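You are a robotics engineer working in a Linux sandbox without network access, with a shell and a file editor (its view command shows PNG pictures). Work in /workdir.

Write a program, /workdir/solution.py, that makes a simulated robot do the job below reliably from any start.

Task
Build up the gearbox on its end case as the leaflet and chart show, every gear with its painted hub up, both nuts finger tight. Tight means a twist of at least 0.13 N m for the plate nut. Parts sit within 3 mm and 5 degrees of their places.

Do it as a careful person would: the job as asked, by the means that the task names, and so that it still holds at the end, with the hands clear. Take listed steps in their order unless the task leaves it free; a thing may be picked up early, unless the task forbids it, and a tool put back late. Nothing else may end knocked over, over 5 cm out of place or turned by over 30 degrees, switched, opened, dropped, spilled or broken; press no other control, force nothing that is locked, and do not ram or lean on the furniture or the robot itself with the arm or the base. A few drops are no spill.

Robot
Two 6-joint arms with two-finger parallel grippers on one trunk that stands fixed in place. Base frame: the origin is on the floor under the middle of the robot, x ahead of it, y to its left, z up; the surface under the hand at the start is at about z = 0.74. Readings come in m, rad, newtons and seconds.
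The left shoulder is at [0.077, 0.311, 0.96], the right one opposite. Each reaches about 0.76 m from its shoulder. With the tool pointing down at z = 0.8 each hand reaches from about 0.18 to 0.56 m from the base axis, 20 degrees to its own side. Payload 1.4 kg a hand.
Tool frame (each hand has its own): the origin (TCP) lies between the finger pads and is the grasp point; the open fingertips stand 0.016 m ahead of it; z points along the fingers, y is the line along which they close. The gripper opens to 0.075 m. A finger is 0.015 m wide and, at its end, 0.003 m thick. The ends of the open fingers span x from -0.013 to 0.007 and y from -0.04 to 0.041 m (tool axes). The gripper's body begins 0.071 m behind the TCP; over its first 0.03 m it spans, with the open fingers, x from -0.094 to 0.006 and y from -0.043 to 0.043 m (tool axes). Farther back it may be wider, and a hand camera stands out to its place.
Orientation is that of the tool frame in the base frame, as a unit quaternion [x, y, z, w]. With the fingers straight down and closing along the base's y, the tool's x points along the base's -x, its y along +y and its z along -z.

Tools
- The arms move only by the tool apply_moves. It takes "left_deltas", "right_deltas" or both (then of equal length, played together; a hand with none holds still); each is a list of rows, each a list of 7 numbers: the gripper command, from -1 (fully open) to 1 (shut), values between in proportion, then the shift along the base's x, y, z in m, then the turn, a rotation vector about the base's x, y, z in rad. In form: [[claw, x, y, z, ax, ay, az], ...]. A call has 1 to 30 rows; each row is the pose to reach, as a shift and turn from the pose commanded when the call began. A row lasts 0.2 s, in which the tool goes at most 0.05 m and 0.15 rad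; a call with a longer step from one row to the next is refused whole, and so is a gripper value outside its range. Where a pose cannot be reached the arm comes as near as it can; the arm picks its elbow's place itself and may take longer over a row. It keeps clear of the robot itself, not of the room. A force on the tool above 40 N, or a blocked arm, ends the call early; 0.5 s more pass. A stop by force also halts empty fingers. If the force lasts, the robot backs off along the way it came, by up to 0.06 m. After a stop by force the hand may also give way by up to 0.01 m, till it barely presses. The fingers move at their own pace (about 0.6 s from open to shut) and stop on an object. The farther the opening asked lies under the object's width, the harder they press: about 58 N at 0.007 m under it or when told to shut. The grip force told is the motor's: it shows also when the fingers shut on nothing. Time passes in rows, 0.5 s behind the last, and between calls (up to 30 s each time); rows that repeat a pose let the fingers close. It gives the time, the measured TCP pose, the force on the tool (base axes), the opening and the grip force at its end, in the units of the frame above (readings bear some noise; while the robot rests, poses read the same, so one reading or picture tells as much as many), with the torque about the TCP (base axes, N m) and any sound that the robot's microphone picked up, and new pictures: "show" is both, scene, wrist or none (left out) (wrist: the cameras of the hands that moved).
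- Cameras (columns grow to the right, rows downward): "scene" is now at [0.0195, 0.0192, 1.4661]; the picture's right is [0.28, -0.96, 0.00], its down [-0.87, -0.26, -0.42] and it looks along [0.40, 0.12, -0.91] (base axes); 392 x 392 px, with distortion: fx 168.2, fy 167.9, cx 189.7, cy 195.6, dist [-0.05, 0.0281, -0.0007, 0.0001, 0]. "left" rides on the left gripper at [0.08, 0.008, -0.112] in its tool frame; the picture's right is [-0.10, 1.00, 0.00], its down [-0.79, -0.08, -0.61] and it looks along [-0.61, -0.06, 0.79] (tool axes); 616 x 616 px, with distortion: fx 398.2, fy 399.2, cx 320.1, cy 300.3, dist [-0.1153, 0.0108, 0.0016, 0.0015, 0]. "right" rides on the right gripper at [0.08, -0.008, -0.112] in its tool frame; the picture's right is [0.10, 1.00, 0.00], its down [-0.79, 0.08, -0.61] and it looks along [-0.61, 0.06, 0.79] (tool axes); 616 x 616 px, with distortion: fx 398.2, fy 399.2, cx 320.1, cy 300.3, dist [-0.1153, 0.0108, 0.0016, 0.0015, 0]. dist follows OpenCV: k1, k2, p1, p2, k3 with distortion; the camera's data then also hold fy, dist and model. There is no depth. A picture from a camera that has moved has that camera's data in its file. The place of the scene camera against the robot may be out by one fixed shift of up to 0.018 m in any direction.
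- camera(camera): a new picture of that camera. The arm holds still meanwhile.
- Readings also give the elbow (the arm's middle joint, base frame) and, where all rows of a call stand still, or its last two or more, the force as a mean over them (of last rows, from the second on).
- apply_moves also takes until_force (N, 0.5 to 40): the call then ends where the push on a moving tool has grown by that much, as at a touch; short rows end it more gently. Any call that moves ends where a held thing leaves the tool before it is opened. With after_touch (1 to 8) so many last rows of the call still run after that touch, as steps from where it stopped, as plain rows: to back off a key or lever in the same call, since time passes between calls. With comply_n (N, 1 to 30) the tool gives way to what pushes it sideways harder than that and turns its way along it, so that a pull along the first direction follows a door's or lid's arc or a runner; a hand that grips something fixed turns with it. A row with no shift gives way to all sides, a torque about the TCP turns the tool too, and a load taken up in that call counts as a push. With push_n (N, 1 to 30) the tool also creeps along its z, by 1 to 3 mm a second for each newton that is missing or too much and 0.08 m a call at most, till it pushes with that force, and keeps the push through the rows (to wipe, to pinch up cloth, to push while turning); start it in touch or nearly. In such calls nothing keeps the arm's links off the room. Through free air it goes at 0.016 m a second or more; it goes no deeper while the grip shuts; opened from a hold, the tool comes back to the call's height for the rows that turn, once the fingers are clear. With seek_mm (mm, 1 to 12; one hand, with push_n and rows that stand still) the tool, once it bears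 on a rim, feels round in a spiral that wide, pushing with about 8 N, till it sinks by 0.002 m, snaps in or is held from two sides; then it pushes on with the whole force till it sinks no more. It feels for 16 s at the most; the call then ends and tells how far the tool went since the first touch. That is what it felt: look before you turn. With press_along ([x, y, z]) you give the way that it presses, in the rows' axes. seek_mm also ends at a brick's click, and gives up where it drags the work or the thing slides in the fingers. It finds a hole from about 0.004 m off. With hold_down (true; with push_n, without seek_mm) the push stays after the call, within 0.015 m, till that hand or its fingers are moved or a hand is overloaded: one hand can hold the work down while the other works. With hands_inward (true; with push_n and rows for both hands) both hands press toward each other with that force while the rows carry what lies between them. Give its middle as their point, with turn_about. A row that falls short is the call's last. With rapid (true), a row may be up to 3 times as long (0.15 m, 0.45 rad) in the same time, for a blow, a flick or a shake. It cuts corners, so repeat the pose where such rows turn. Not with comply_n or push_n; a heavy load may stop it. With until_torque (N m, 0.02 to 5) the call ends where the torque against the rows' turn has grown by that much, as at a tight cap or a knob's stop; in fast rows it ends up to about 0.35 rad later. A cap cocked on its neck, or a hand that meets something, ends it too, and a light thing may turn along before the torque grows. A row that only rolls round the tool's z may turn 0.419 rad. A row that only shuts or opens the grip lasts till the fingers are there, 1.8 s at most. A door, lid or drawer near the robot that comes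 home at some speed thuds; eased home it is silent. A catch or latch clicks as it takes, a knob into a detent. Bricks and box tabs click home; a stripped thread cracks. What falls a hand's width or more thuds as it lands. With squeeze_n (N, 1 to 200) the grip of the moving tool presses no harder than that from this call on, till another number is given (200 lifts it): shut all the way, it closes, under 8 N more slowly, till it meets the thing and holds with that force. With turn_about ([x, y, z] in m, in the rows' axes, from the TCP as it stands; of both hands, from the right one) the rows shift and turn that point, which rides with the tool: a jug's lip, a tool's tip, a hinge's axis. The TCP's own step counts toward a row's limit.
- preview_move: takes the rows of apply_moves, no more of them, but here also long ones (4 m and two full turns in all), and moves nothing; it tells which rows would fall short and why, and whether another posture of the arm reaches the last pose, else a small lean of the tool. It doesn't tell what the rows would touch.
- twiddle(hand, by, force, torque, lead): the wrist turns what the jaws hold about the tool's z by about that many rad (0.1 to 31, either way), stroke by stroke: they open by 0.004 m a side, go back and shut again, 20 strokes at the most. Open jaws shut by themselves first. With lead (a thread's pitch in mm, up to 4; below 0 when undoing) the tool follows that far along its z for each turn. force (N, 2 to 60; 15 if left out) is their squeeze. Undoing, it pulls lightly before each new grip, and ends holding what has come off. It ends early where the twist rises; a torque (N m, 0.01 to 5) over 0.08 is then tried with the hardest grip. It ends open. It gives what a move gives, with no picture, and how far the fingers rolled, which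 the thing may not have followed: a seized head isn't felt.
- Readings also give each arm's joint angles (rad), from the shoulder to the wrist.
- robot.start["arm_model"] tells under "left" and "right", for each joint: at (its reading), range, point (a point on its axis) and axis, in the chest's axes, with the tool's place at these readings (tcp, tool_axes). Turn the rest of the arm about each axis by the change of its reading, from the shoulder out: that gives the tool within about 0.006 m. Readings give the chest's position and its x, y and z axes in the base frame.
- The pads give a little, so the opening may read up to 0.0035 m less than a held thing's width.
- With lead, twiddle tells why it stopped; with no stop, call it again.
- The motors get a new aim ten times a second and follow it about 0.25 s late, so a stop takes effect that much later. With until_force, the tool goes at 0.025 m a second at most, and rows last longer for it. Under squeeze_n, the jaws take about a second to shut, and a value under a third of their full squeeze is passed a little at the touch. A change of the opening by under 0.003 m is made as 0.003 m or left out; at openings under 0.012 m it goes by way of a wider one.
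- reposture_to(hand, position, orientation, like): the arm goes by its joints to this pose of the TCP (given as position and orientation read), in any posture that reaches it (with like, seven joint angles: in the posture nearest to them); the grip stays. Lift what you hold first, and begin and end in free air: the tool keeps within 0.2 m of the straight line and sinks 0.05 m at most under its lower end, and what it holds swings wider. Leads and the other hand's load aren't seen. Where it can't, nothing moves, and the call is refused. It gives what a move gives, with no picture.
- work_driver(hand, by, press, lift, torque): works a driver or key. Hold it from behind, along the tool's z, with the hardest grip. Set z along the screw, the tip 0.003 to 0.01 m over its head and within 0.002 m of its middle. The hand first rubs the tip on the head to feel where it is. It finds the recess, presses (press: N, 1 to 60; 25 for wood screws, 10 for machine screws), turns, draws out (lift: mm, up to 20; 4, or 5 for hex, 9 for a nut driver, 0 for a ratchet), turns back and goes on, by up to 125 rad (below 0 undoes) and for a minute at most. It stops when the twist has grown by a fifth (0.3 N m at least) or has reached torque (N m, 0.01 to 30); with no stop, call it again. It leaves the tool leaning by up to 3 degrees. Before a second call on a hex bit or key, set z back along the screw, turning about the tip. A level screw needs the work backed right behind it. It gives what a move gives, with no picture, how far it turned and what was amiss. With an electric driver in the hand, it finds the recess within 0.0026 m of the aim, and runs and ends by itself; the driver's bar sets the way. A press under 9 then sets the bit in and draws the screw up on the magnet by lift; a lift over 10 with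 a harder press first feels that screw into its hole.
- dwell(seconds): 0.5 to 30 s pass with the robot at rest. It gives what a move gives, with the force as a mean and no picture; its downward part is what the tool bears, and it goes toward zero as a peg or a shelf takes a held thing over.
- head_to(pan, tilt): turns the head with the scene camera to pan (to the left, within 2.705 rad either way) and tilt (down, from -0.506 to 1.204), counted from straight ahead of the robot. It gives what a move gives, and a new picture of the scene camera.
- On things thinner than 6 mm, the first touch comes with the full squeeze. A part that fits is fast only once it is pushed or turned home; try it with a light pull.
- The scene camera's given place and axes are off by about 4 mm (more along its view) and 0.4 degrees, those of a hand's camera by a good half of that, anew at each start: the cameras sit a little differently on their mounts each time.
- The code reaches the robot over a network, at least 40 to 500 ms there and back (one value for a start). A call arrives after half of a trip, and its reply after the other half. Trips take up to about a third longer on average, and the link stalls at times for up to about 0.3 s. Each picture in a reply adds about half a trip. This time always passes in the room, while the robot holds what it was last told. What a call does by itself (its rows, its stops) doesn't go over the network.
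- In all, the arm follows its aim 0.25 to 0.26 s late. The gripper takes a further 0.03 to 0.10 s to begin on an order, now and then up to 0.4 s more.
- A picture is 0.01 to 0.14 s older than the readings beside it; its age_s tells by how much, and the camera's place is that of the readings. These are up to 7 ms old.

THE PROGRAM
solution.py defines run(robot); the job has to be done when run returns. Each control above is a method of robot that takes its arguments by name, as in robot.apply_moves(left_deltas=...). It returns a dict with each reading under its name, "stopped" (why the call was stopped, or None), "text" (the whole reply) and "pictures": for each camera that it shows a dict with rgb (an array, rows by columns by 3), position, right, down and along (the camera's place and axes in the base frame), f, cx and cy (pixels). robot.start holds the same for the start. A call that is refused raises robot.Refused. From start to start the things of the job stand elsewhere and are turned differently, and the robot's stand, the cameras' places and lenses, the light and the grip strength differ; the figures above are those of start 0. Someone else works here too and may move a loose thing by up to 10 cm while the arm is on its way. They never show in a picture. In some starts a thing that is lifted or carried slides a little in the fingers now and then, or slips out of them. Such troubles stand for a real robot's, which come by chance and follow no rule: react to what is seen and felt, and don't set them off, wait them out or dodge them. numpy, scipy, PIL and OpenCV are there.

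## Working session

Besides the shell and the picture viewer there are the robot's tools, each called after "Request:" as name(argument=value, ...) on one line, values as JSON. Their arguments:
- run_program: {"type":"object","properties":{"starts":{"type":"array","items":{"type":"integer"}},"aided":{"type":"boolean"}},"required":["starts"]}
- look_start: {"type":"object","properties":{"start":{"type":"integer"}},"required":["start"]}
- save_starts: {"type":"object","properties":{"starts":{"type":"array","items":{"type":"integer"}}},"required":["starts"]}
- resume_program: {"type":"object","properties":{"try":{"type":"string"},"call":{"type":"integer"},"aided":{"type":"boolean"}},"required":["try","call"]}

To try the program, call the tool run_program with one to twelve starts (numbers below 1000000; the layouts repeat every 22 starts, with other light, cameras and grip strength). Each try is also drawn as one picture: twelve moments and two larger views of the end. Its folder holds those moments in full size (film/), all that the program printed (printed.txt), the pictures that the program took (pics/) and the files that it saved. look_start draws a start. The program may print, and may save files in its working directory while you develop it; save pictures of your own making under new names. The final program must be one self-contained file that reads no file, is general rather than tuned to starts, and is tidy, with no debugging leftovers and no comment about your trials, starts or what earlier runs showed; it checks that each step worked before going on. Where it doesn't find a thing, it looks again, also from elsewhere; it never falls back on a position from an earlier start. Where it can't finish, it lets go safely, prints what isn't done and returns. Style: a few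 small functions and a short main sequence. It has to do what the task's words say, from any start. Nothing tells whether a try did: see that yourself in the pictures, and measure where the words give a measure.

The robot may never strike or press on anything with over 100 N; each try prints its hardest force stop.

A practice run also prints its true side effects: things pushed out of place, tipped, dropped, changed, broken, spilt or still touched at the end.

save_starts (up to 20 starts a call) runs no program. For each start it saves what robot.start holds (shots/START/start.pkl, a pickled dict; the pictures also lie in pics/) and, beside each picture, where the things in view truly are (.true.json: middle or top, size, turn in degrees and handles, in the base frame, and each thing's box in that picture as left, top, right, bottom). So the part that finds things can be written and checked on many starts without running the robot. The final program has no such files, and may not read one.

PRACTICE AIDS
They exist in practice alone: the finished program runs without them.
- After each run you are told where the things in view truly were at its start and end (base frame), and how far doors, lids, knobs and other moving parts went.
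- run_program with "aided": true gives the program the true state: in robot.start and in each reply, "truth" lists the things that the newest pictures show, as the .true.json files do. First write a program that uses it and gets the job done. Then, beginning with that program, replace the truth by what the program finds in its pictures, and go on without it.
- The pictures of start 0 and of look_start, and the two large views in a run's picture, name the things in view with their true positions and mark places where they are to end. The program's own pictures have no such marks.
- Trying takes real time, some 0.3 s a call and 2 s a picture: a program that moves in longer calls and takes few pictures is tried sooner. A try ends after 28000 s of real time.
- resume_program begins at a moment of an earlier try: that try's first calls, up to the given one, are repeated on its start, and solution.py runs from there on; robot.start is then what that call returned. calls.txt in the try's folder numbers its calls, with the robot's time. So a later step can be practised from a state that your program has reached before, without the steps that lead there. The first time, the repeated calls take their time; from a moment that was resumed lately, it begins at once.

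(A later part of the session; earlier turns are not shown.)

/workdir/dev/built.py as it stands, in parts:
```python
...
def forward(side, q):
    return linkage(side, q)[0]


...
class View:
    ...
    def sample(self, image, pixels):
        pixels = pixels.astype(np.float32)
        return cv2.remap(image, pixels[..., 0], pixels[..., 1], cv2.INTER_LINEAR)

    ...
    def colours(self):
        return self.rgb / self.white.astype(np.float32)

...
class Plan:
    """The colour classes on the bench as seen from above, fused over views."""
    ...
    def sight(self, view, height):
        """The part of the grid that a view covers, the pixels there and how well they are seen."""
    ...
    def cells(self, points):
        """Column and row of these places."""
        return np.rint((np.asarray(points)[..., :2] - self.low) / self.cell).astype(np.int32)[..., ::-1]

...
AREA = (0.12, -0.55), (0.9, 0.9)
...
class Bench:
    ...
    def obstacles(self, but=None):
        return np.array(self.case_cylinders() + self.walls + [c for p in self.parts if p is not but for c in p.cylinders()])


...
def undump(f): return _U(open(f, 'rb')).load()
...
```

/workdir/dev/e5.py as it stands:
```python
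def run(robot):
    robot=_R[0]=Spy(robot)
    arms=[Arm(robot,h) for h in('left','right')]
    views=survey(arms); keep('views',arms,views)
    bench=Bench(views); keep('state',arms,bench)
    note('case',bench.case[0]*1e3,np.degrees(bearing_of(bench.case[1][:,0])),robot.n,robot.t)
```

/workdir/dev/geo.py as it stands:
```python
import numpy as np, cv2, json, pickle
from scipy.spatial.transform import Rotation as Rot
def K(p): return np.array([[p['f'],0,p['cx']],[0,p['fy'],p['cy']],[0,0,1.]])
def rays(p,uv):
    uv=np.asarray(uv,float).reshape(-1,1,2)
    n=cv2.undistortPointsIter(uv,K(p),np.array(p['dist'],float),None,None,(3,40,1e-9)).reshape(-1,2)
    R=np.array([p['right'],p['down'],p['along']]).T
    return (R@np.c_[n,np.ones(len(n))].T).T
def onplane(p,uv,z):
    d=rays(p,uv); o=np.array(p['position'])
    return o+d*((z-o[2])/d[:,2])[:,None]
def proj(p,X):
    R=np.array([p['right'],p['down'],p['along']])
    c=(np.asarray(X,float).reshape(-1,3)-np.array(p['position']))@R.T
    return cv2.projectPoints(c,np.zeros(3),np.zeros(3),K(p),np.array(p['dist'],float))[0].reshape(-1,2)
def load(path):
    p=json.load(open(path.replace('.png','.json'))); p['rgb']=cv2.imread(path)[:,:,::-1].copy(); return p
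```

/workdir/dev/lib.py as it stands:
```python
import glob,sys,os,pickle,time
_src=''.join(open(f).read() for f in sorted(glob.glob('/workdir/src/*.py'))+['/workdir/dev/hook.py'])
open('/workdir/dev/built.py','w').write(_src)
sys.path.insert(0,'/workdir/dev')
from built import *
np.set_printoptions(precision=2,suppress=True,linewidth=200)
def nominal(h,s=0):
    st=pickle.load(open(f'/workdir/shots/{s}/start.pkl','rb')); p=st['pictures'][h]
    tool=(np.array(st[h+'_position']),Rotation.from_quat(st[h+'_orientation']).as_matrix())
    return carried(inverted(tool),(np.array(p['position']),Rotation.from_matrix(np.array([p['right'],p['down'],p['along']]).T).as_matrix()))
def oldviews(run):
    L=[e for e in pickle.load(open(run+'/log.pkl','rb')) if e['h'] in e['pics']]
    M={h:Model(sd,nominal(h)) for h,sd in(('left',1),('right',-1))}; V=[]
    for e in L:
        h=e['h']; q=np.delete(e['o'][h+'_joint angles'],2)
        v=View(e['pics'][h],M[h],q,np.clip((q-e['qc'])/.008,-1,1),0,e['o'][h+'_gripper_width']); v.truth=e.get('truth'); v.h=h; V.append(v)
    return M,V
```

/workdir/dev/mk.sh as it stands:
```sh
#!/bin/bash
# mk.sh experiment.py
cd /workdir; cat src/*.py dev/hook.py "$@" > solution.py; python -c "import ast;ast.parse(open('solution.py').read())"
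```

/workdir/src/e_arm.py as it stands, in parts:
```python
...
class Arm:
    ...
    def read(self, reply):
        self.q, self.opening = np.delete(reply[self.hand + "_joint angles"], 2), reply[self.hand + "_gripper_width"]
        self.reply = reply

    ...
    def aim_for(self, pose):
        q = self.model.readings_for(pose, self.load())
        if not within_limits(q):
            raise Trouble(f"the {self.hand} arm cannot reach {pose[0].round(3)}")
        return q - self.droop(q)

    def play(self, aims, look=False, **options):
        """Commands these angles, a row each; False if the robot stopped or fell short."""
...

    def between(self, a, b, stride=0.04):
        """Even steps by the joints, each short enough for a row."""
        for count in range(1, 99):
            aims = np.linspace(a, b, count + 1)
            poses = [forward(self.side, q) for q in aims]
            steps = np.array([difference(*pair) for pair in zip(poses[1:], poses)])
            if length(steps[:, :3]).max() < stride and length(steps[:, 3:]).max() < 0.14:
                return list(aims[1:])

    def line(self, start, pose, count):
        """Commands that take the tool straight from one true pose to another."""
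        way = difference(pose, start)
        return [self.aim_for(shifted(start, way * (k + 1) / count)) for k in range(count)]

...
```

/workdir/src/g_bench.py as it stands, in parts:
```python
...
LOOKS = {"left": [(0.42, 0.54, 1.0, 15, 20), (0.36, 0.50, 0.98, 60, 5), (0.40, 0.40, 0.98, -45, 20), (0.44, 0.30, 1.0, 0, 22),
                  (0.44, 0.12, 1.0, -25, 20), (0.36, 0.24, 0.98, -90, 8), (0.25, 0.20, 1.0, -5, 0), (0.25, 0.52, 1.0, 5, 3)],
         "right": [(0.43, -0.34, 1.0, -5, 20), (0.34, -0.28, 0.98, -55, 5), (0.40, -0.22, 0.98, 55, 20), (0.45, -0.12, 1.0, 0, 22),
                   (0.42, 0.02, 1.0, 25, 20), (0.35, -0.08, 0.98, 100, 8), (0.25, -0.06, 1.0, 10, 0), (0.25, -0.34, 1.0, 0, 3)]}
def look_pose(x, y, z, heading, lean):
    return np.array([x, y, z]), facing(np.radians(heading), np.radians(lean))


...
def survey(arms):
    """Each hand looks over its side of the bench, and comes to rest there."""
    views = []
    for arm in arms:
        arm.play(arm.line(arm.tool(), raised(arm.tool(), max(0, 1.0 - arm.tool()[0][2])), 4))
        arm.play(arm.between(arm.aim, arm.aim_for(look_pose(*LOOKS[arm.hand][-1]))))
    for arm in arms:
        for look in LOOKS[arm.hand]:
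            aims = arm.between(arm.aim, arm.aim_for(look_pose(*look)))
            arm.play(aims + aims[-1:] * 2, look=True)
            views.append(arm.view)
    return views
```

View /workdir/start0/pics/000_scene.png

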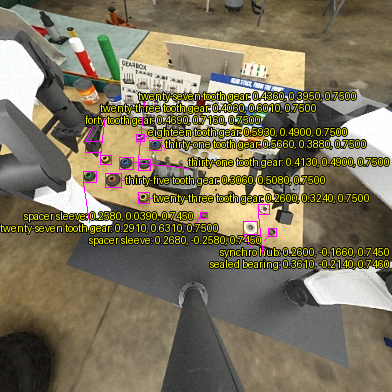

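```bash
cd /workdir && ls runs/008_start1 runs/008_start1/pics | head -60 && cat dev/e4.py dev/harness.py && cat dev/lay.py && cat shots/0/pics/000_scene.true.json | head -50
```

```text
runs/008_start1:
calls.txt
film
film.png
log.pkl
pics
printed.txt
solution.py
views.pkl

runs/008_start1/pics:
000_left.json
000_left.png
000_right.json
000_right.png
000_scene.json
000_scene.png
004_left.json
004_left.png
006_left.json
006_left.png
007_left.json
007_left.png
008_left.json
008_left.png
010_left.json
010_left.png
011_left.json
011_left.png
012_left.json
012_left.png
014_left.json
014_left.png
015_left.json
015_left.png
017_left.json
017_left.png
020_right.json
020_right.png
021_right.json
021_right.png
022_right.json
022_right.png
024_right.json
024_right.png
025_right.json
025_right.png
027_right.json
027_right.png
028_right.json
028_right.png
029_right.json
029_right.png
031_right.json
031_right.png
032_right.json
032_right.png
import pickle,time,os
LOG=[]
class A:
    def __init__(s,robot,h):
        s.r=robot; s.h=h; s.side=1 if h=='left' else -1; s.g=-1
        s.q=np.delete(robot.start[h+'_joint angles'],2); s.c=s.q.copy()
        p,R=forward(s.side,s.q); p=p.copy(); p[2]=max(p[2],0.99); q=inverse(s.side,(p,facing(0,.2)))
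        p,R=forward(s.side,q)
        robot.reposture_to(hand=h,position=p.tolist(),orientation=Rotation.from_matrix(R).as_quat().tolist(),like=np.insert(q,2,0).tolist()); s.c=q
    def go(s,x,y,z,yaw,lean,show='wrist'):
        for dl in range(0,40,5):
            q=inverse(s.side,(np.array([x,y,z]),facing(np.radians(yaw),np.radians(lean+dl))))
            if q is not None and (q>Q_MIN).all() and (q<Q_MAX).all(): break
        else: print('no',x,y,z,yaw,lean); return
        for n in range(1,28):
            P=[forward(s.side,s.c+(q-s.c)*k/n) for k in range(n+1)]
            d=np.array([difference(b,a) for a,b in zip(P,P[1:])])
            if np.linalg.norm(d[:,:3],axis=1).max()<.048 and np.linalg.norm(d[:,3:],axis=1).max()<.145: break
        rows=[[s.g,*difference(b,P[0])] for b in P[1:]]; rows+=rows[-1:]*2
        t=time.time()
        o=s.r.apply_moves(**{s.h+'_deltas':np.array(rows).tolist()},show=show); s.c=q
        extra=[l for l in o['text'].split('\n') if not l.startswith(('left_','right_','chest','head','t:')) and 'joints allow' not in l]
        print(s.h,x,y,z,yaw,lean+dl,o['t'],((np.delete(o[s.h+'_joint angles'],2)-q)*1e3).round(),o['stopped'],extra,round(time.time()-t,1))
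        LOG.append(dict(h=s.h,qc=q,o={k:v for k,v in o.items() if k not in('pictures','truth')},truth=o.get('truth'),pics=o.get('pictures',{})))
def run(robot):
    print(os.getcwd(),os.path.exists('/workdir/dev/geo.py'))
    L=A(robot,'left'); R=A(robot,'right')
    R.go(.27,-.35,1.0,0,10,'none')
    for v in [(.30,.50,1.0,0,5),(.42,.52,1.0,15,25),(.38,.47,.93,75,5),(.42,.42,.95,-60,30),(.42,.28,1.02,0,25),(.30,.16,1.0,-10,5),(.44,.12,1.0,-35,25),(.40,.22,.96,-100,10),(.40,.22,.98,45,25),(.3,.3,.95,-20,35)]: L.go(*v)
    L.go(.27,.5,1.0,0,10,'none')
    for v in [(.30,-.28,1.0,0,5),(.44,-.30,1.0,0,25),(.38,-.22,.93,-60,5),(.42,-.25,.95,70,30),(.44,-.12,1.02,10,25),(.30,-.05,1.0,20,5),(.42,.0,1.0,35,25),(.38,-.08,.96,110,10),(.40,-.10,.98,-25,25),(.3,-.1,.95,30,35)]: R.go(*v)
    pickle.dump(LOG,open('log.pkl','wb'))
import pickle
LOG=[]
class Arm:
    def __init__(s,robot,h):
        s.r=robot; s.h=h; s.side=1 if h=='left' else -1; s.g=-1
        s.read(robot.start); s.p,s.R=s.mp,s.mR
    def read(s,o):
        s.o=o; s.q=np.delete(o[s.h+'_joint angles'],2); s.mp=np.array(o[s.h+'_position']); s.mR=fk(s.side,s.q)[1]
    def log(s,o,tag=''):
        s.read(o); qc=ik(s.side,s.p,s.R)
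        LOG.append(dict(h=s.h,tag=tag,p=s.p.copy(),R=s.R.copy(),qc=qc,o={k:v for k,v in o.items() if k not in('pictures','truth')},truth=o.get('truth'),pics={k:{a:b for a,b in v.items()} for k,v in o.get('pictures',{}).items()}))
        extra=[l for l in o['text'].split('\n') if not l.startswith(('left_','right_','chest','head','t:')) and 'joints allow' not in l]
        print(len(LOG)-1,tag,s.h,'t',o['t'],'cmd',s.p.round(4),'err mm',((s.mp-s.p)*1e3).round(1),'dq',None if qc is None else ((s.q-qc)*1e3).round(0),'F',o[s.h+'_force'],'T',o[s.h+'_ft_torque'],'w',o[s.h+'_gripper_width'],o['stopped'],extra)
        return o
    def sync(s,p,R,tag=''):
        q=ik(s.side,p,R)
        o=s.r.reposture_to(hand=s.h,position=list(map(float,p)),orientation=list(map(float,Rot.from_matrix(R).as_quat())),like=list(map(float,np.insert(q,2,0))))
        s.p=np.array(p,float); s.R=R; return s.log(o,tag)
    def go(s,p,R=None,show='none',tag='',step=0.04,hold=2,**kw):
        R=s.R if R is None else R; p=np.array(p,float)
        d=p-s.p; w=Rot.from_matrix(R@s.R.T).as_rotvec()
        n=int(max(1,np.ceil(np.linalg.norm(d)/step),np.ceil(np.linalg.norm(w)/0.13)))
        rows=[[s.g,*(d*k/n),*(w*k/n)] for k in range(1,n+1)]
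        rows+=[rows[-1]]*hold
        o=s.r.apply_moves(**{s.h+'_deltas':np.array(rows[:30]).tolist()},show=show,**kw)
        s.p=p; s.R=R
        return s.log(o,tag)
    def pic(s,tag=''):
        return s.go(s.p,show='wrist',tag=tag,hold=0)
def save():
    pickle.dump(LOG,open('log.pkl','wb'))
np.set_printoptions(precision=4,suppress=True,linewidth=200)
import json,glob,numpy as np,pickle
def layout(s):
    T=[]
    for f in glob.glob(f'/workdir/shots/{s}/pics/*.true.json'):
        for t in json.load(open(f))['things']:
            p=t['centre']
            if not any(u[0]==t['name'] and np.allclose(u[1],p) for u in T): T.append((t['name'],np.array(p),t))
    return T
if __name__=='__main__':
  for s in range(20):
    T=layout(s)
    r=sorted([(min(np.hypot(p[0]-.06,p[1]-.3),np.hypot(p[0]-.06,p[1]+.3)).round(3),n[:9]) for n,p,t in T])
    gap=min(np.linalg.norm(a[1][:2]-b[1][:2])-a[2]['size'][0]/2-b[2]['size'][0]/2 for i,a in enumerate(T) for b in T[:i] if 'plate' not in a[0]+b[0])
    print(s,len(T),'gap',round(gap*1e3),'min',float(r[0][0]),[(float(a),b) for a,b in r[-4:]])
{"time_s": 0.0, "things": [{"name": "eighteen tooth gear", "centre": [0.593, 0.49, 0.75], "size": [0.035, 0.035, 0.02], "yaw": -88.0, "tilt": 0, "foot_top_z": [0.74, 0.76], "box": [136, 134, 144, 141]}, {"name": "forty tooth gear", "centre": [0.469, 0.716, 0.75], "size": [0.079, 0.079, 0.02], "yaw": -24.0, "tilt": 0, "foot_top_z": [0.74, 0.76], "box": [85, 141, 101, 152]}, {"name": "twenty-three tooth gear", "centre": [0.406, 0.601, 0.75], "size": [0.045, 0.045, 0.02], "yaw": -47.0, "tilt": 0, "foot_top_z": [0.74, 0.76], "box": [100, 155, 111, 164]}, {"name": "spacer sleeve", "centre": [0.394, -0.055, 0.745], "size": [0.028, 0.028, 0.01], "yaw": -145.0, "tilt": 0, "foot_top_z": [0.74, 0.75]}, {"name":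 "synchro hub", "centre": [0.575, -0.232, 0.745], "size": [0.056, 0.056, 0.01], "yaw": -58.0, "tilt": 0, "foot_top_z": [0.74, 0.75]}, {"name": "twenty-three tooth gear", "centre": [0.26, 0.324, 0.75], "size": [0.045, 0.045, 0.02], "yaw": 103.0, "tilt": 0, "foot_top_z": [0.74, 0.76], "box": [138, 192, 149, 203]}, {"name": "thirty-five tooth gear", "centre": [0.306, 0.508, 0.75], "size": [0.069, 0.069, 0.02], "yaw": 41.0, "tilt": 0, "foot_top_z": [0.74, 0.76], "box": [105, 173, 121, 187]}, {"name": "spacer sleeve", "centre": [0.268, -0.258, 0.745], "size": [0.028, 0.028, 0.01], "yaw": 68.0, "tilt": 0, "foot_top_z": [0.74, 0.75], "box": [268, 228, 276, 236]}, {"name": "spacer sleeve", "centre": [0.394, -0.133, 0.745], "size": [0.028, 0.028, 0.01], "yaw": 134.0, "tilt": 0, "foot_top_z": [0.74, 0.75]}, {"name": "twenty-seven tooth gear", "centre": [0.291, 0.631, 0.75], "size": [0.053, 0.053, 0.02], "yaw": 57.0, "tilt": 0, "foot_top_z": [0.74, 0.76], "box": [83, 171, 96, 182]}, {"name": "thirty-one tooth gear", "centre": [0.413, 0.49, 0.75], "size": [0.061, 0.061, 0.02], "yaw": 100.0, "tilt": 0, "foot_top_z": [0.74, 0.76], "box": [119, 157, 133, 169]}, {"name": "spacer sleeve", "centre": [0.258, 0.039, 0.745], "size": [0.028, 0.028, 0.01], "yaw": 49.0, "tilt": 0, "foot_top_z": [0.74, 0.75], "box": [200, 212, 207, 218]}, {"name": "synchro hub", "centre": [0.26, -0.166, 0.745], "size": [0.056, 0.056, 0.01], "yaw": -34.0, "tilt": 0, "foot_top_z": [0.74, 0.75], "box": [243, 221, 257, 234]}, {"name": "thirty-one tooth gear", "centre": [0.566, 0.388, 0.75], "size": [0.061, 0.061, 0.02], "yaw": 22.0, "tilt": 0, "foot_top_z": [0.74, 0.76], "box": [149, 140, 161, 150]}, {"name": "twenty-seven tooth gear", "centre": [0.436, 0.395, 0.75], "size": [0.053, 0.053, 0.02], "yaw": 158.0, "tilt":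 0, "foot_top_z": [0.74, 0.76], "box": [138, 159, 150, 170]}, {"name": "sealed bearing", "centre": [0.361, -0.214, 0.746], "size": [0.042, 0.042, 0.012], "yaw": -64.0, "tilt": 0, "foot_top_z": [0.74, 0.752], "box": [258, 204, 269, 214]}]}
```

```bash
cd /workdir && python - <<'E'
import re
s=open('src/g_bench.py').read()
old=s[s.index("    for arm in arms:\n        arm.play(arm.line("):s.index("    for arm in arms:\n        for look in LOOKS")]
s=s.replace(old,"    for arm in arms:\n        arm.reposture(arm.aim_for(look_pose(*LOOKS[arm.hand][-1])))\n")
open('src/g_bench.py','w').write(s)
s=open('src/e_arm.py').read()
s=s.replace('''    def between(self''','''    def reposture(self, q):
        """Goes to these angles by a move that sets the command outright."""
        position, R = forward(self.side, q)
        self.read(self.robot.reposture_to(hand=self.hand, position=position.tolist(), like=np.insert(q, 2, 0).tolist(),
                                          orientation=Rotation.from_matrix(R).as_quat().tolist()))
        self.aim = q

    def between(self''')
open('src/e_arm.py','w').write(s)
E
dev/mk.sh dev/e5.py
```

```text
(no output)
```

Request:
run_program(starts=[0,1,8,13])

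```text
start 0: the program ran to its end; ended at 49 s after 18 calls; force stops 0; side effects: none; picture: runs/009_start0/film.png
truly, at the start (base frame, m): eighteen tooth gear middle [0.593, 0.49, 0.75], turned -88.0 degrees; forty tooth gear middle [0.469, 0.716, 0.75], turned -24.0 degrees; twenty-three tooth gear middle [0.406, 0.601, 0.75], turned -47.0 degrees; spacer sleeve middle [0.394, -0.055, 0.745], turned -145.0 degrees; synchro hub middle [0.575, -0.232, 0.745], turned -58.0 degrees; twenty-three tooth gear middle [0.26, 0.324, 0.75], turned 103.0 degrees; thirty-five tooth gear middle [0.306, 0.508, 0.75], turned 41.0 degrees; spacer sleeve middle [0.268, -0.258, 0.745], turned 68.0 degrees; spacer sleeve middle [0.394, -0.133, 0.745], turned 134.0 degrees; twenty-seven tooth gear middle [0.291, 0.631, 0.75], turned 57.0 degrees; thirty-one tooth gear middle [0.413, 0.49, 0.75], turned 100.0 degrees; spacer sleeve middle [0.258, 0.039, 0.745], turned 49.0 degrees; synchro hub middle [0.26, -0.166, 0.745], turned -34.0 degrees; thirty-one tooth gear middle [0.566, 0.388, 0.75], turned 22.0 degrees; twenty-seven tooth gear middle [0.436, 0.395, 0.75], turned 158.0 degrees; sealed bearing middle [0.361, -0.214, 0.746], turned -64.0 degrees
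truly, at the end (base frame, m): eighteen tooth gear middle [0.593, 0.49, 0.75], turned -88.0 degrees; forty tooth gear middle [0.469, 0.716, 0.75], turned -24.0 degrees; twenty-three tooth gear middle [0.406, 0.601, 0.75], turned -47.0 degrees; spacer sleeve middle [0.394, -0.055, 0.745], turned -145.0 degrees; synchro hub middle [0.575, -0.232, 0.745], turned -58.0 degrees; twenty-three tooth gear middle [0.26, 0.324, 0.75], turned 103.0 degrees; thirty-five tooth gear middle [0.306, 0.508, 0.75], turned 41.0 degrees; spacer sleeve middle [0.268, -0.258, 0.745], turned 68.0 degrees; spacer sleeve middle [0.394, -0.133, 0.745], turned 134.0 degrees; twenty-seven tooth gear middle [0.291, 0.631, 0.75], turned 57.0 degrees; thirty-one tooth gear middle [0.413, 0.49, 0.75], turned 100.0 degrees; spacer sleeve middle [0.258, 0.039, 0.745], turned 49.0 degrees; synchro hub middle [0.26, -0.166, 0.745], turned -34.0 degrees; thirty-one tooth gear middle [0.566, 0.388, 0.75], turned 22.0 degrees; twenty-seven tooth gear middle [0.436, 0.395, 0.75], turned 158.0 degrees; sealed bearing middle [0.361, -0.214, 0.746], turned -64.0 degrees
plate 0.92 [0.6 0.1]
white gear 0.74 [0.6 0.5]
yellow gear 0.5 [0.3 0.3]
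yellow gear 0.31 [0.4 0.6]
green gear 0.75 [0.3 0.6]
green gear 0.53 [0.4 0.4]
blue gear 0.79 [0.4 0.5]
blue gear 0.66 [0.6 0.4]
orange gear 0.71 [0.3 0.5]
red gear 0.82 [0.5 0.7]
bearing 0.88 [ 0.5 -0.2]
bearing 0.87 [ 0.4 -0.2]
brass hub 0.95 [ 0.3 -0.2]
brass hub 0.85 [ 0.6 -0.2]
sleeve 0.8 [ 0.3 -0.3]
sleeve 0.78 [0.3 0. ]
sleeve 0.78 [ 0.4 -0.1]
sleeve 0.77 [ 0.4 -0.1]
nut 0.79 [0.4 0. ]
nut 0.54 [ 0.6 -0.1]
case [404.6 210.6 740. ] -0.06019116054485437 18 48.9

start 1: the program ran to its end; ended at 46 s after 18 calls; force stops 0; side effects: none; picture: runs/009_start1/film.png
truly, at the start (base frame, m): forty tooth gear middle [0.624, 0.552, 0.75], turned -16.0 degrees; twenty-three tooth gear middle [0.475, 0.555, 0.75], turned 100.0 degrees; spacer sleeve middle [0.714, -0.192, 0.745], turned 141.0 degrees; synchro hub middle [0.494, -0.241, 0.745], turned 75.0 degrees; twenty-three tooth gear middle [0.369, 0.268, 0.75], turned 17.0 degrees; thirty-five tooth gear middle [0.373, 0.4, 0.75], turned 39.0 degrees; spacer sleeve middle [0.376, -0.207, 0.745], turned -38.0 degrees; spacer sleeve middle [0.569, -0.254, 0.745], turned -171.0 degrees; twenty-seven tooth gear middle [0.387, 0.526, 0.75], turned -144.0 degrees; thirty-one tooth gear middle [0.479, 0.413, 0.75], turned 104.0 degrees; spacer sleeve middle [0.594, -0.148, 0.745], turned 4.0 degrees; synchro hub middle [0.424, -0.426, 0.745], turned 41.0 degrees; thirty-one tooth gear middle [0.592, 0.335, 0.75], turned 85.0 degrees; twenty-seven tooth gear middle [0.5, 0.327, 0.75], turned 175.0 degrees; sealed bearing middle [0.358, -0.088, 0.746], turned 63.0 degrees; bearing plate middle [0.537, -0.067, 0.745], turned 10.0 degrees
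truly, at the end (base frame, m): eighteen tooth gear middle [0.58, 0.442, 0.75], turned -43.0 degrees; forty tooth gear middle [0.624, 0.552, 0.75], turned -16.0 degrees; twenty-three tooth gear middle [0.475, 0.555, 0.75], turned 100.0 degrees; spacer sleeve middle [0.714, -0.192, 0.745], turned 141.0 degrees; synchro hub middle [0.494, -0.241, 0.745], turned 75.0 degrees; twenty-three tooth gear middle [0.369, 0.268, 0.75], turned 17.0 degrees; thirty-five tooth gear middle [0.373, 0.4, 0.75], turned 39.0 degrees; spacer sleeve middle [0.376, -0.207, 0.745], turned -38.0 degrees; spacer sleeve middle [0.569, -0.254, 0.745], turned -171.0 degrees; twenty-seven tooth gear middle [0.387, 0.526, 0.75], turned -144.0 degrees; thirty-one tooth gear middle [0.479, 0.413, 0.75], turned 104.0 degrees; spacer sleeve middle [0.594, -0.148, 0.745], turned 4.0 degrees; synchro hub middle [0.424, -0.426, 0.745], turned 41.0 degrees; thirty-one tooth gear middle [0.592, 0.335, 0.75], turned 85.0 degrees; twenty-seven tooth gear middle [0.5, 0.327, 0.75], turned 175.0 degrees; sealed bearing middle [0.358, -0.088, 0.746], turned 63.0 degrees
plate 0.94 [ 0.5 -0.1]
white gear 0.75 [0.6 0.4]
yellow gear 0.44 [0.4 0.3]
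yellow gear 0.38 [0.5 0.6]
green gear 0.82 [0.4 0.5]
green gear 0.46 [0.5 0.3]
blue gear 0.73 [0.6 0.3]
blue gear 0.73 [0.5 0.4]
orange gear 0.61 [0.4 0.4]
red gear 0.68 [0.6 0.6]
bearing 0.87 [ 0.4 -0.1]
bearing 0.86 [ 0.6 -0.4]
brass hub 0.98 [ 0.4 -0.4]
brass hub 0.93 [ 0.5 -0.2]
sleeve 0.89 [ 0.6 -0.1]
sleeve 0.88 [ 0.6 -0.3]
sleeve 0.84 [ 0.4 -0.2]
sleeve 0.8 [ 0.7 -0.2]
nut 0.73 [ 0.4 -0.2]
nut 0.49 [ 0.7 -0.1]
case [493.7 110.9 740. ] -0.08438440260039294 18 46.0

start 8: the program ran to its end; ended at 46 s after 18 calls; force stops 0; side effects: none; picture: runs/009_start8/film.png
truly, at the start (base frame, m): eighteen tooth gear middle [0.582, 0.22, 0.75], turned 62.0 degrees; forty tooth gear middle [0.644, 0.413, 0.75], turned -104.0 degrees; twenty-three tooth gear middle [0.524, 0.423, 0.75], turned -44.0 degrees; spacer sleeve middle [0.449, -0.456, 0.745], turned -121.0 degrees; synchro hub middle [0.569, -0.42, 0.745], turned -167.0 degrees; twenty-three tooth gear middle [0.355, 0.176, 0.75], turned 33.0 degrees; thirty-five tooth gear middle [0.397, 0.303, 0.75], turned 107.0 degrees; spacer sleeve middle [0.405, -0.315, 0.745], turned -75.0 degrees; spacer sleeve middle [0.717, -0.224, 0.745], turned 3.0 degrees; twenty-seven tooth gear middle [0.421, 0.426, 0.75], turned 104.0 degrees; thirty-one tooth gear middle [0.583, 0.311, 0.75], turned -4.0 degrees; spacer sleeve middle [0.482, -0.321, 0.745], turned -50.0 degrees; synchro hub middle [0.368, -0.011, 0.745], turned -100.0 degrees; thirty-one tooth gear middle [0.653, -0.072, 0.75], turned -87.0 degrees; twenty-seven tooth gear middle [0.507, 0.215, 0.75], turned 23.0 degrees; sealed bearing middle [0.344, -0.251, 0.746], turned 25.0 degrees
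truly, at the end (base frame, m): eighteen tooth gear middle [0.582, 0.22, 0.75], turned 62.0 degrees; forty tooth gear middle [0.644, 0.413, 0.75], turned -104.0 degrees; twenty-three tooth gear middle [0.524, 0.423, 0.75], turned -44.0 degrees; spacer sleeve middle [0.449, -0.456, 0.745], turned -121.0 degrees; synchro hub middle [0.569, -0.42, 0.745], turned -167.0 degrees; twenty-three tooth gear middle [0.355, 0.176, 0.75], turned 33.0 degrees; thirty-five tooth gear middle [0.397, 0.303, 0.75], turned 107.0 degrees; spacer sleeve middle [0.405, -0.315, 0.745], turned -75.0 degrees; spacer sleeve middle [0.717, -0.224, 0.745], turned 3.0 degrees; twenty-seven tooth gear middle [0.421, 0.426, 0.75], turned 104.0 degrees; thirty-one tooth gear middle [0.583, 0.311, 0.75], turned -4.0 degrees; spacer sleeve middle [0.482, -0.321, 0.745], turned -50.0 degrees; synchro hub middle [0.368, -0.011, 0.745], turned -100.0 degrees; thirty-one tooth gear middle [0.653, -0.072, 0.75], turned -87.0 degrees; twenty-seven tooth gear middle [0.507, 0.215, 0.75], turned 23.0 degrees; sealed bearing middle [0.344, -0.251, 0.746], turned 25.0 degrees
plate 0.97 [ 0.5 -0.2]
white gear 0.81 [0.6 0.2]
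yellow gear 0.58 [0.5 0.4]
yellow gear 0.52 [0.3 0.2]
green gear 0.6 [0.4 0.4]
green gear 0.52 [0.5 0.2]
blue gear 0.71 [0.6 0.3]
blue gear 0.62 [ 0.6 -0.1]
orange gear 0.6 [0.4 0.3]
red gear 0.73 [0.6 0.4]
bearing 0.94 [ 0.3 -0.2]
bearing 0.7 [ 0.7 -0.4]
brass hub 0.94 [ 0.4 -0. ]
brass hub 0.82 [ 0.6 -0.4]
sleeve 0.87 [ 0.7 -0.2]
sleeve 0.83 [ 0.5 -0.3]
sleeve 0.81 [ 0.4 -0.3]
sleeve 0.77 [ 0.4 -0.4]
nut 0.95 [ 0.4 -0.4]
nut 0.45 [ 0.7 -0.1]
case [495.9  15.  740. ] 0.3249046611238196 18 46.0

start 13: the program ran to its end; ended at 46 s after 18 calls; force stops 0; side effects: none; picture: runs/009_start13/film.png
truly, at the start (base frame, m): eighteen tooth gear middle [0.597, 0.535, 0.75], turned -107.0 degrees; forty tooth gear middle [0.666, 0.66, 0.75], turned -90.0 degrees; twenty-three tooth gear middle [0.466, 0.604, 0.75], turned 62.0 degrees; spacer sleeve middle [0.388, -0.125, 0.745], turned 126.0 degrees; synchro hub middle [0.628, 0.141, 0.745], turned -100.0 degrees; twenty-three tooth gear middle [0.351, 0.324, 0.75], turned 3.0 degrees; thirty-five tooth gear middle [0.386, 0.498, 0.75], turned -79.0 degrees; spacer sleeve middle [0.386, -0.181, 0.745], turned -59.0 degrees; spacer sleeve middle [0.553, -0.184, 0.745], turned 146.0 degrees; twenty-seven tooth gear middle [0.364, 0.615, 0.75], turned 64.0 degrees; thirty-one tooth gear middle [0.509, 0.511, 0.75], turned 85.0 degrees; spacer sleeve middle [0.587, -0.241, 0.745], turned -65.0 degrees; synchro hub middle [0.509, -0.084, 0.745], turned -81.0 degrees; thirty-one tooth gear middle [0.637, 0.287, 0.75], turned -107.0 degrees; twenty-seven tooth gear middle [0.541, 0.424, 0.75], turned 168.0 degrees; sealed bearing middle [0.446, -0.208, 0.746], turned 175.0 degrees
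truly, at the end (base frame, m): eighteen tooth gear middle [0.597, 0.535, 0.75], turned -107.0 degrees; forty tooth gear middle [0.666, 0.66, 0.75], turned -90.0 degrees; twenty-three tooth gear middle [0.466, 0.604, 0.75], turned 62.0 degrees; spacer sleeve middle [0.388, -0.125, 0.745], turned 126.0 degrees; synchro hub middle [0.628, 0.141, 0.745], turned -100.0 degrees; twenty-three tooth gear middle [0.351, 0.324, 0.75], turned 3.0 degrees; thirty-five tooth gear middle [0.386, 0.498, 0.75], turned -79.0 degrees; spacer sleeve middle [0.386, -0.181, 0.745], turned -59.0 degrees; spacer sleeve middle [0.553, -0.184, 0.745], turned 146.0 degrees; twenty-seven tooth gear middle [0.364, 0.615, 0.75], turned 64.0 degrees; thirty-one tooth gear middle [0.509, 0.511, 0.75], turned 85.0 degrees; spacer sleeve middle [0.587, -0.241, 0.745], turned -65.0 degrees; synchro hub middle [0.509, -0.084, 0.745], turned -81.0 degrees; thirty-one tooth gear middle [0.637, 0.287, 0.75], turned -107.0 degrees; twenty-seven tooth gear middle [0.541, 0.424, 0.75], turned 168.0 degrees; sealed bearing middle [0.446, -0.208, 0.746], turned 175.0 degrees
plate 0.94 [0.5 0. ]
white gear 0.72 [0.6 0.5]
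yellow gear 0.49 [0.4 0.3]
yellow gear 0.43 [0.5 0.6]
green gear 0.76 [0.4 0.6]
green gear 0.63 [0.6 0.4]
blue gear 0.78 [0.5 0.5]
blue gear 0.6 [0.6 0.3]
orange gear 0.88 [0.4 0.5]
red gear 0.72 [0.7 0.6]
bearing 0.93 [ 0.4 -0.2]
bearing 0.82 [0.4 0.1]
brass hub 0.95 [ 0.5 -0.1]
brass hub 0.86 [0.6 0.1]
sleeve 0.87 [ 0.6 -0.3]
sleeve 0.86 [ 0.4 -0.1]
sleeve 0.86 [ 0.5 -0.2]
sleeve 0.86 [ 0.4 -0.2]
nut 0.83 [ 0.4 -0.3]
nut 0.52 [ 0.6 -0.1]
case [502.7 196.2 740. ] -1.9106392125606622 18 46.1
```

```bash
cd /workdir && cat > dev/top.py <<'E'
import sys; sys.path.insert(0,'/workdir/dev')
from lib import *
import built
def top(bench,views,cell=1.5e-3,h=8):
    plan=Plan(views,*AREA,cell); tot=np.zeros(plan.shape+(3,),np.float32); seen=np.zeros(plan.shape,np.float32)
    for v in views:
        if plan.sight(v,h):
            part,px,w=plan.sight(v,h); tot[part]+=v.sample(v.colours(),px)*(w**2)[...,None]; seen[part]+=w**2
    im=np.ascontiguousarray(np.clip(tot/(seen[...,None]+1e-12)*210,0,255).astype(np.uint8))
    for x,y,r,t in bench.obstacles(): cv2.circle(im,plan.cells((x,y)).tolist(),int(r/cell),(255,0,255),1)
    cv2.polylines(im,[plan.cells(bench.outline)],True,(0,255,255),1)
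    return im[::-1,::-1,::-1]
if __name__=='__main__':
    ims=[]
    for r in sys.argv[2:]:
        arms,bench=undump(glob.glob(r+'/k*_state.pkl')[0]); ims.append(top(bench,[g.view for g in bench.grains]))
    while len(ims)%2: ims.append(ims[0]*0)
    cv2.imwrite(sys.argv[1],np.vstack([np.hstack(ims[i:i+2]) for i in range(0,len(ims),2)]))
E
python dev/top.py pics/top.png runs/009_start{0,1,8,13}; ls -la runs/009_start0
```

```text
total 162120
drwxr-xr-x  4 agent agent      4096 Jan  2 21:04 .
drwxr-xr-x 16 agent agent      4096 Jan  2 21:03 ..
-rw-r--r--  1 agent agent       385 Jan  1  1970 calls.txt
drwxr-xr-x  2 agent agent      4096 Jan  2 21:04 film
-rw-r--r--  1 agent agent   1098185 Jan  1  1970 film.png
-rw-r--r--  1 agent agent 140474973 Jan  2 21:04 k018_state.pkl
-rw-r--r--  1 agent agent  24342633 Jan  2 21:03 k018_views.pkl
-rw-r--r--  1 agent agent      1811 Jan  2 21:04 log.txt
drwxr-xr-x  2 agent agent      4096 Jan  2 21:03 pics
-rw-r--r--  1 agent agent       544 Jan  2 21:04 printed.txt
-rw-r--r--  1 agent agent     49576 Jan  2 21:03 solution.py
```

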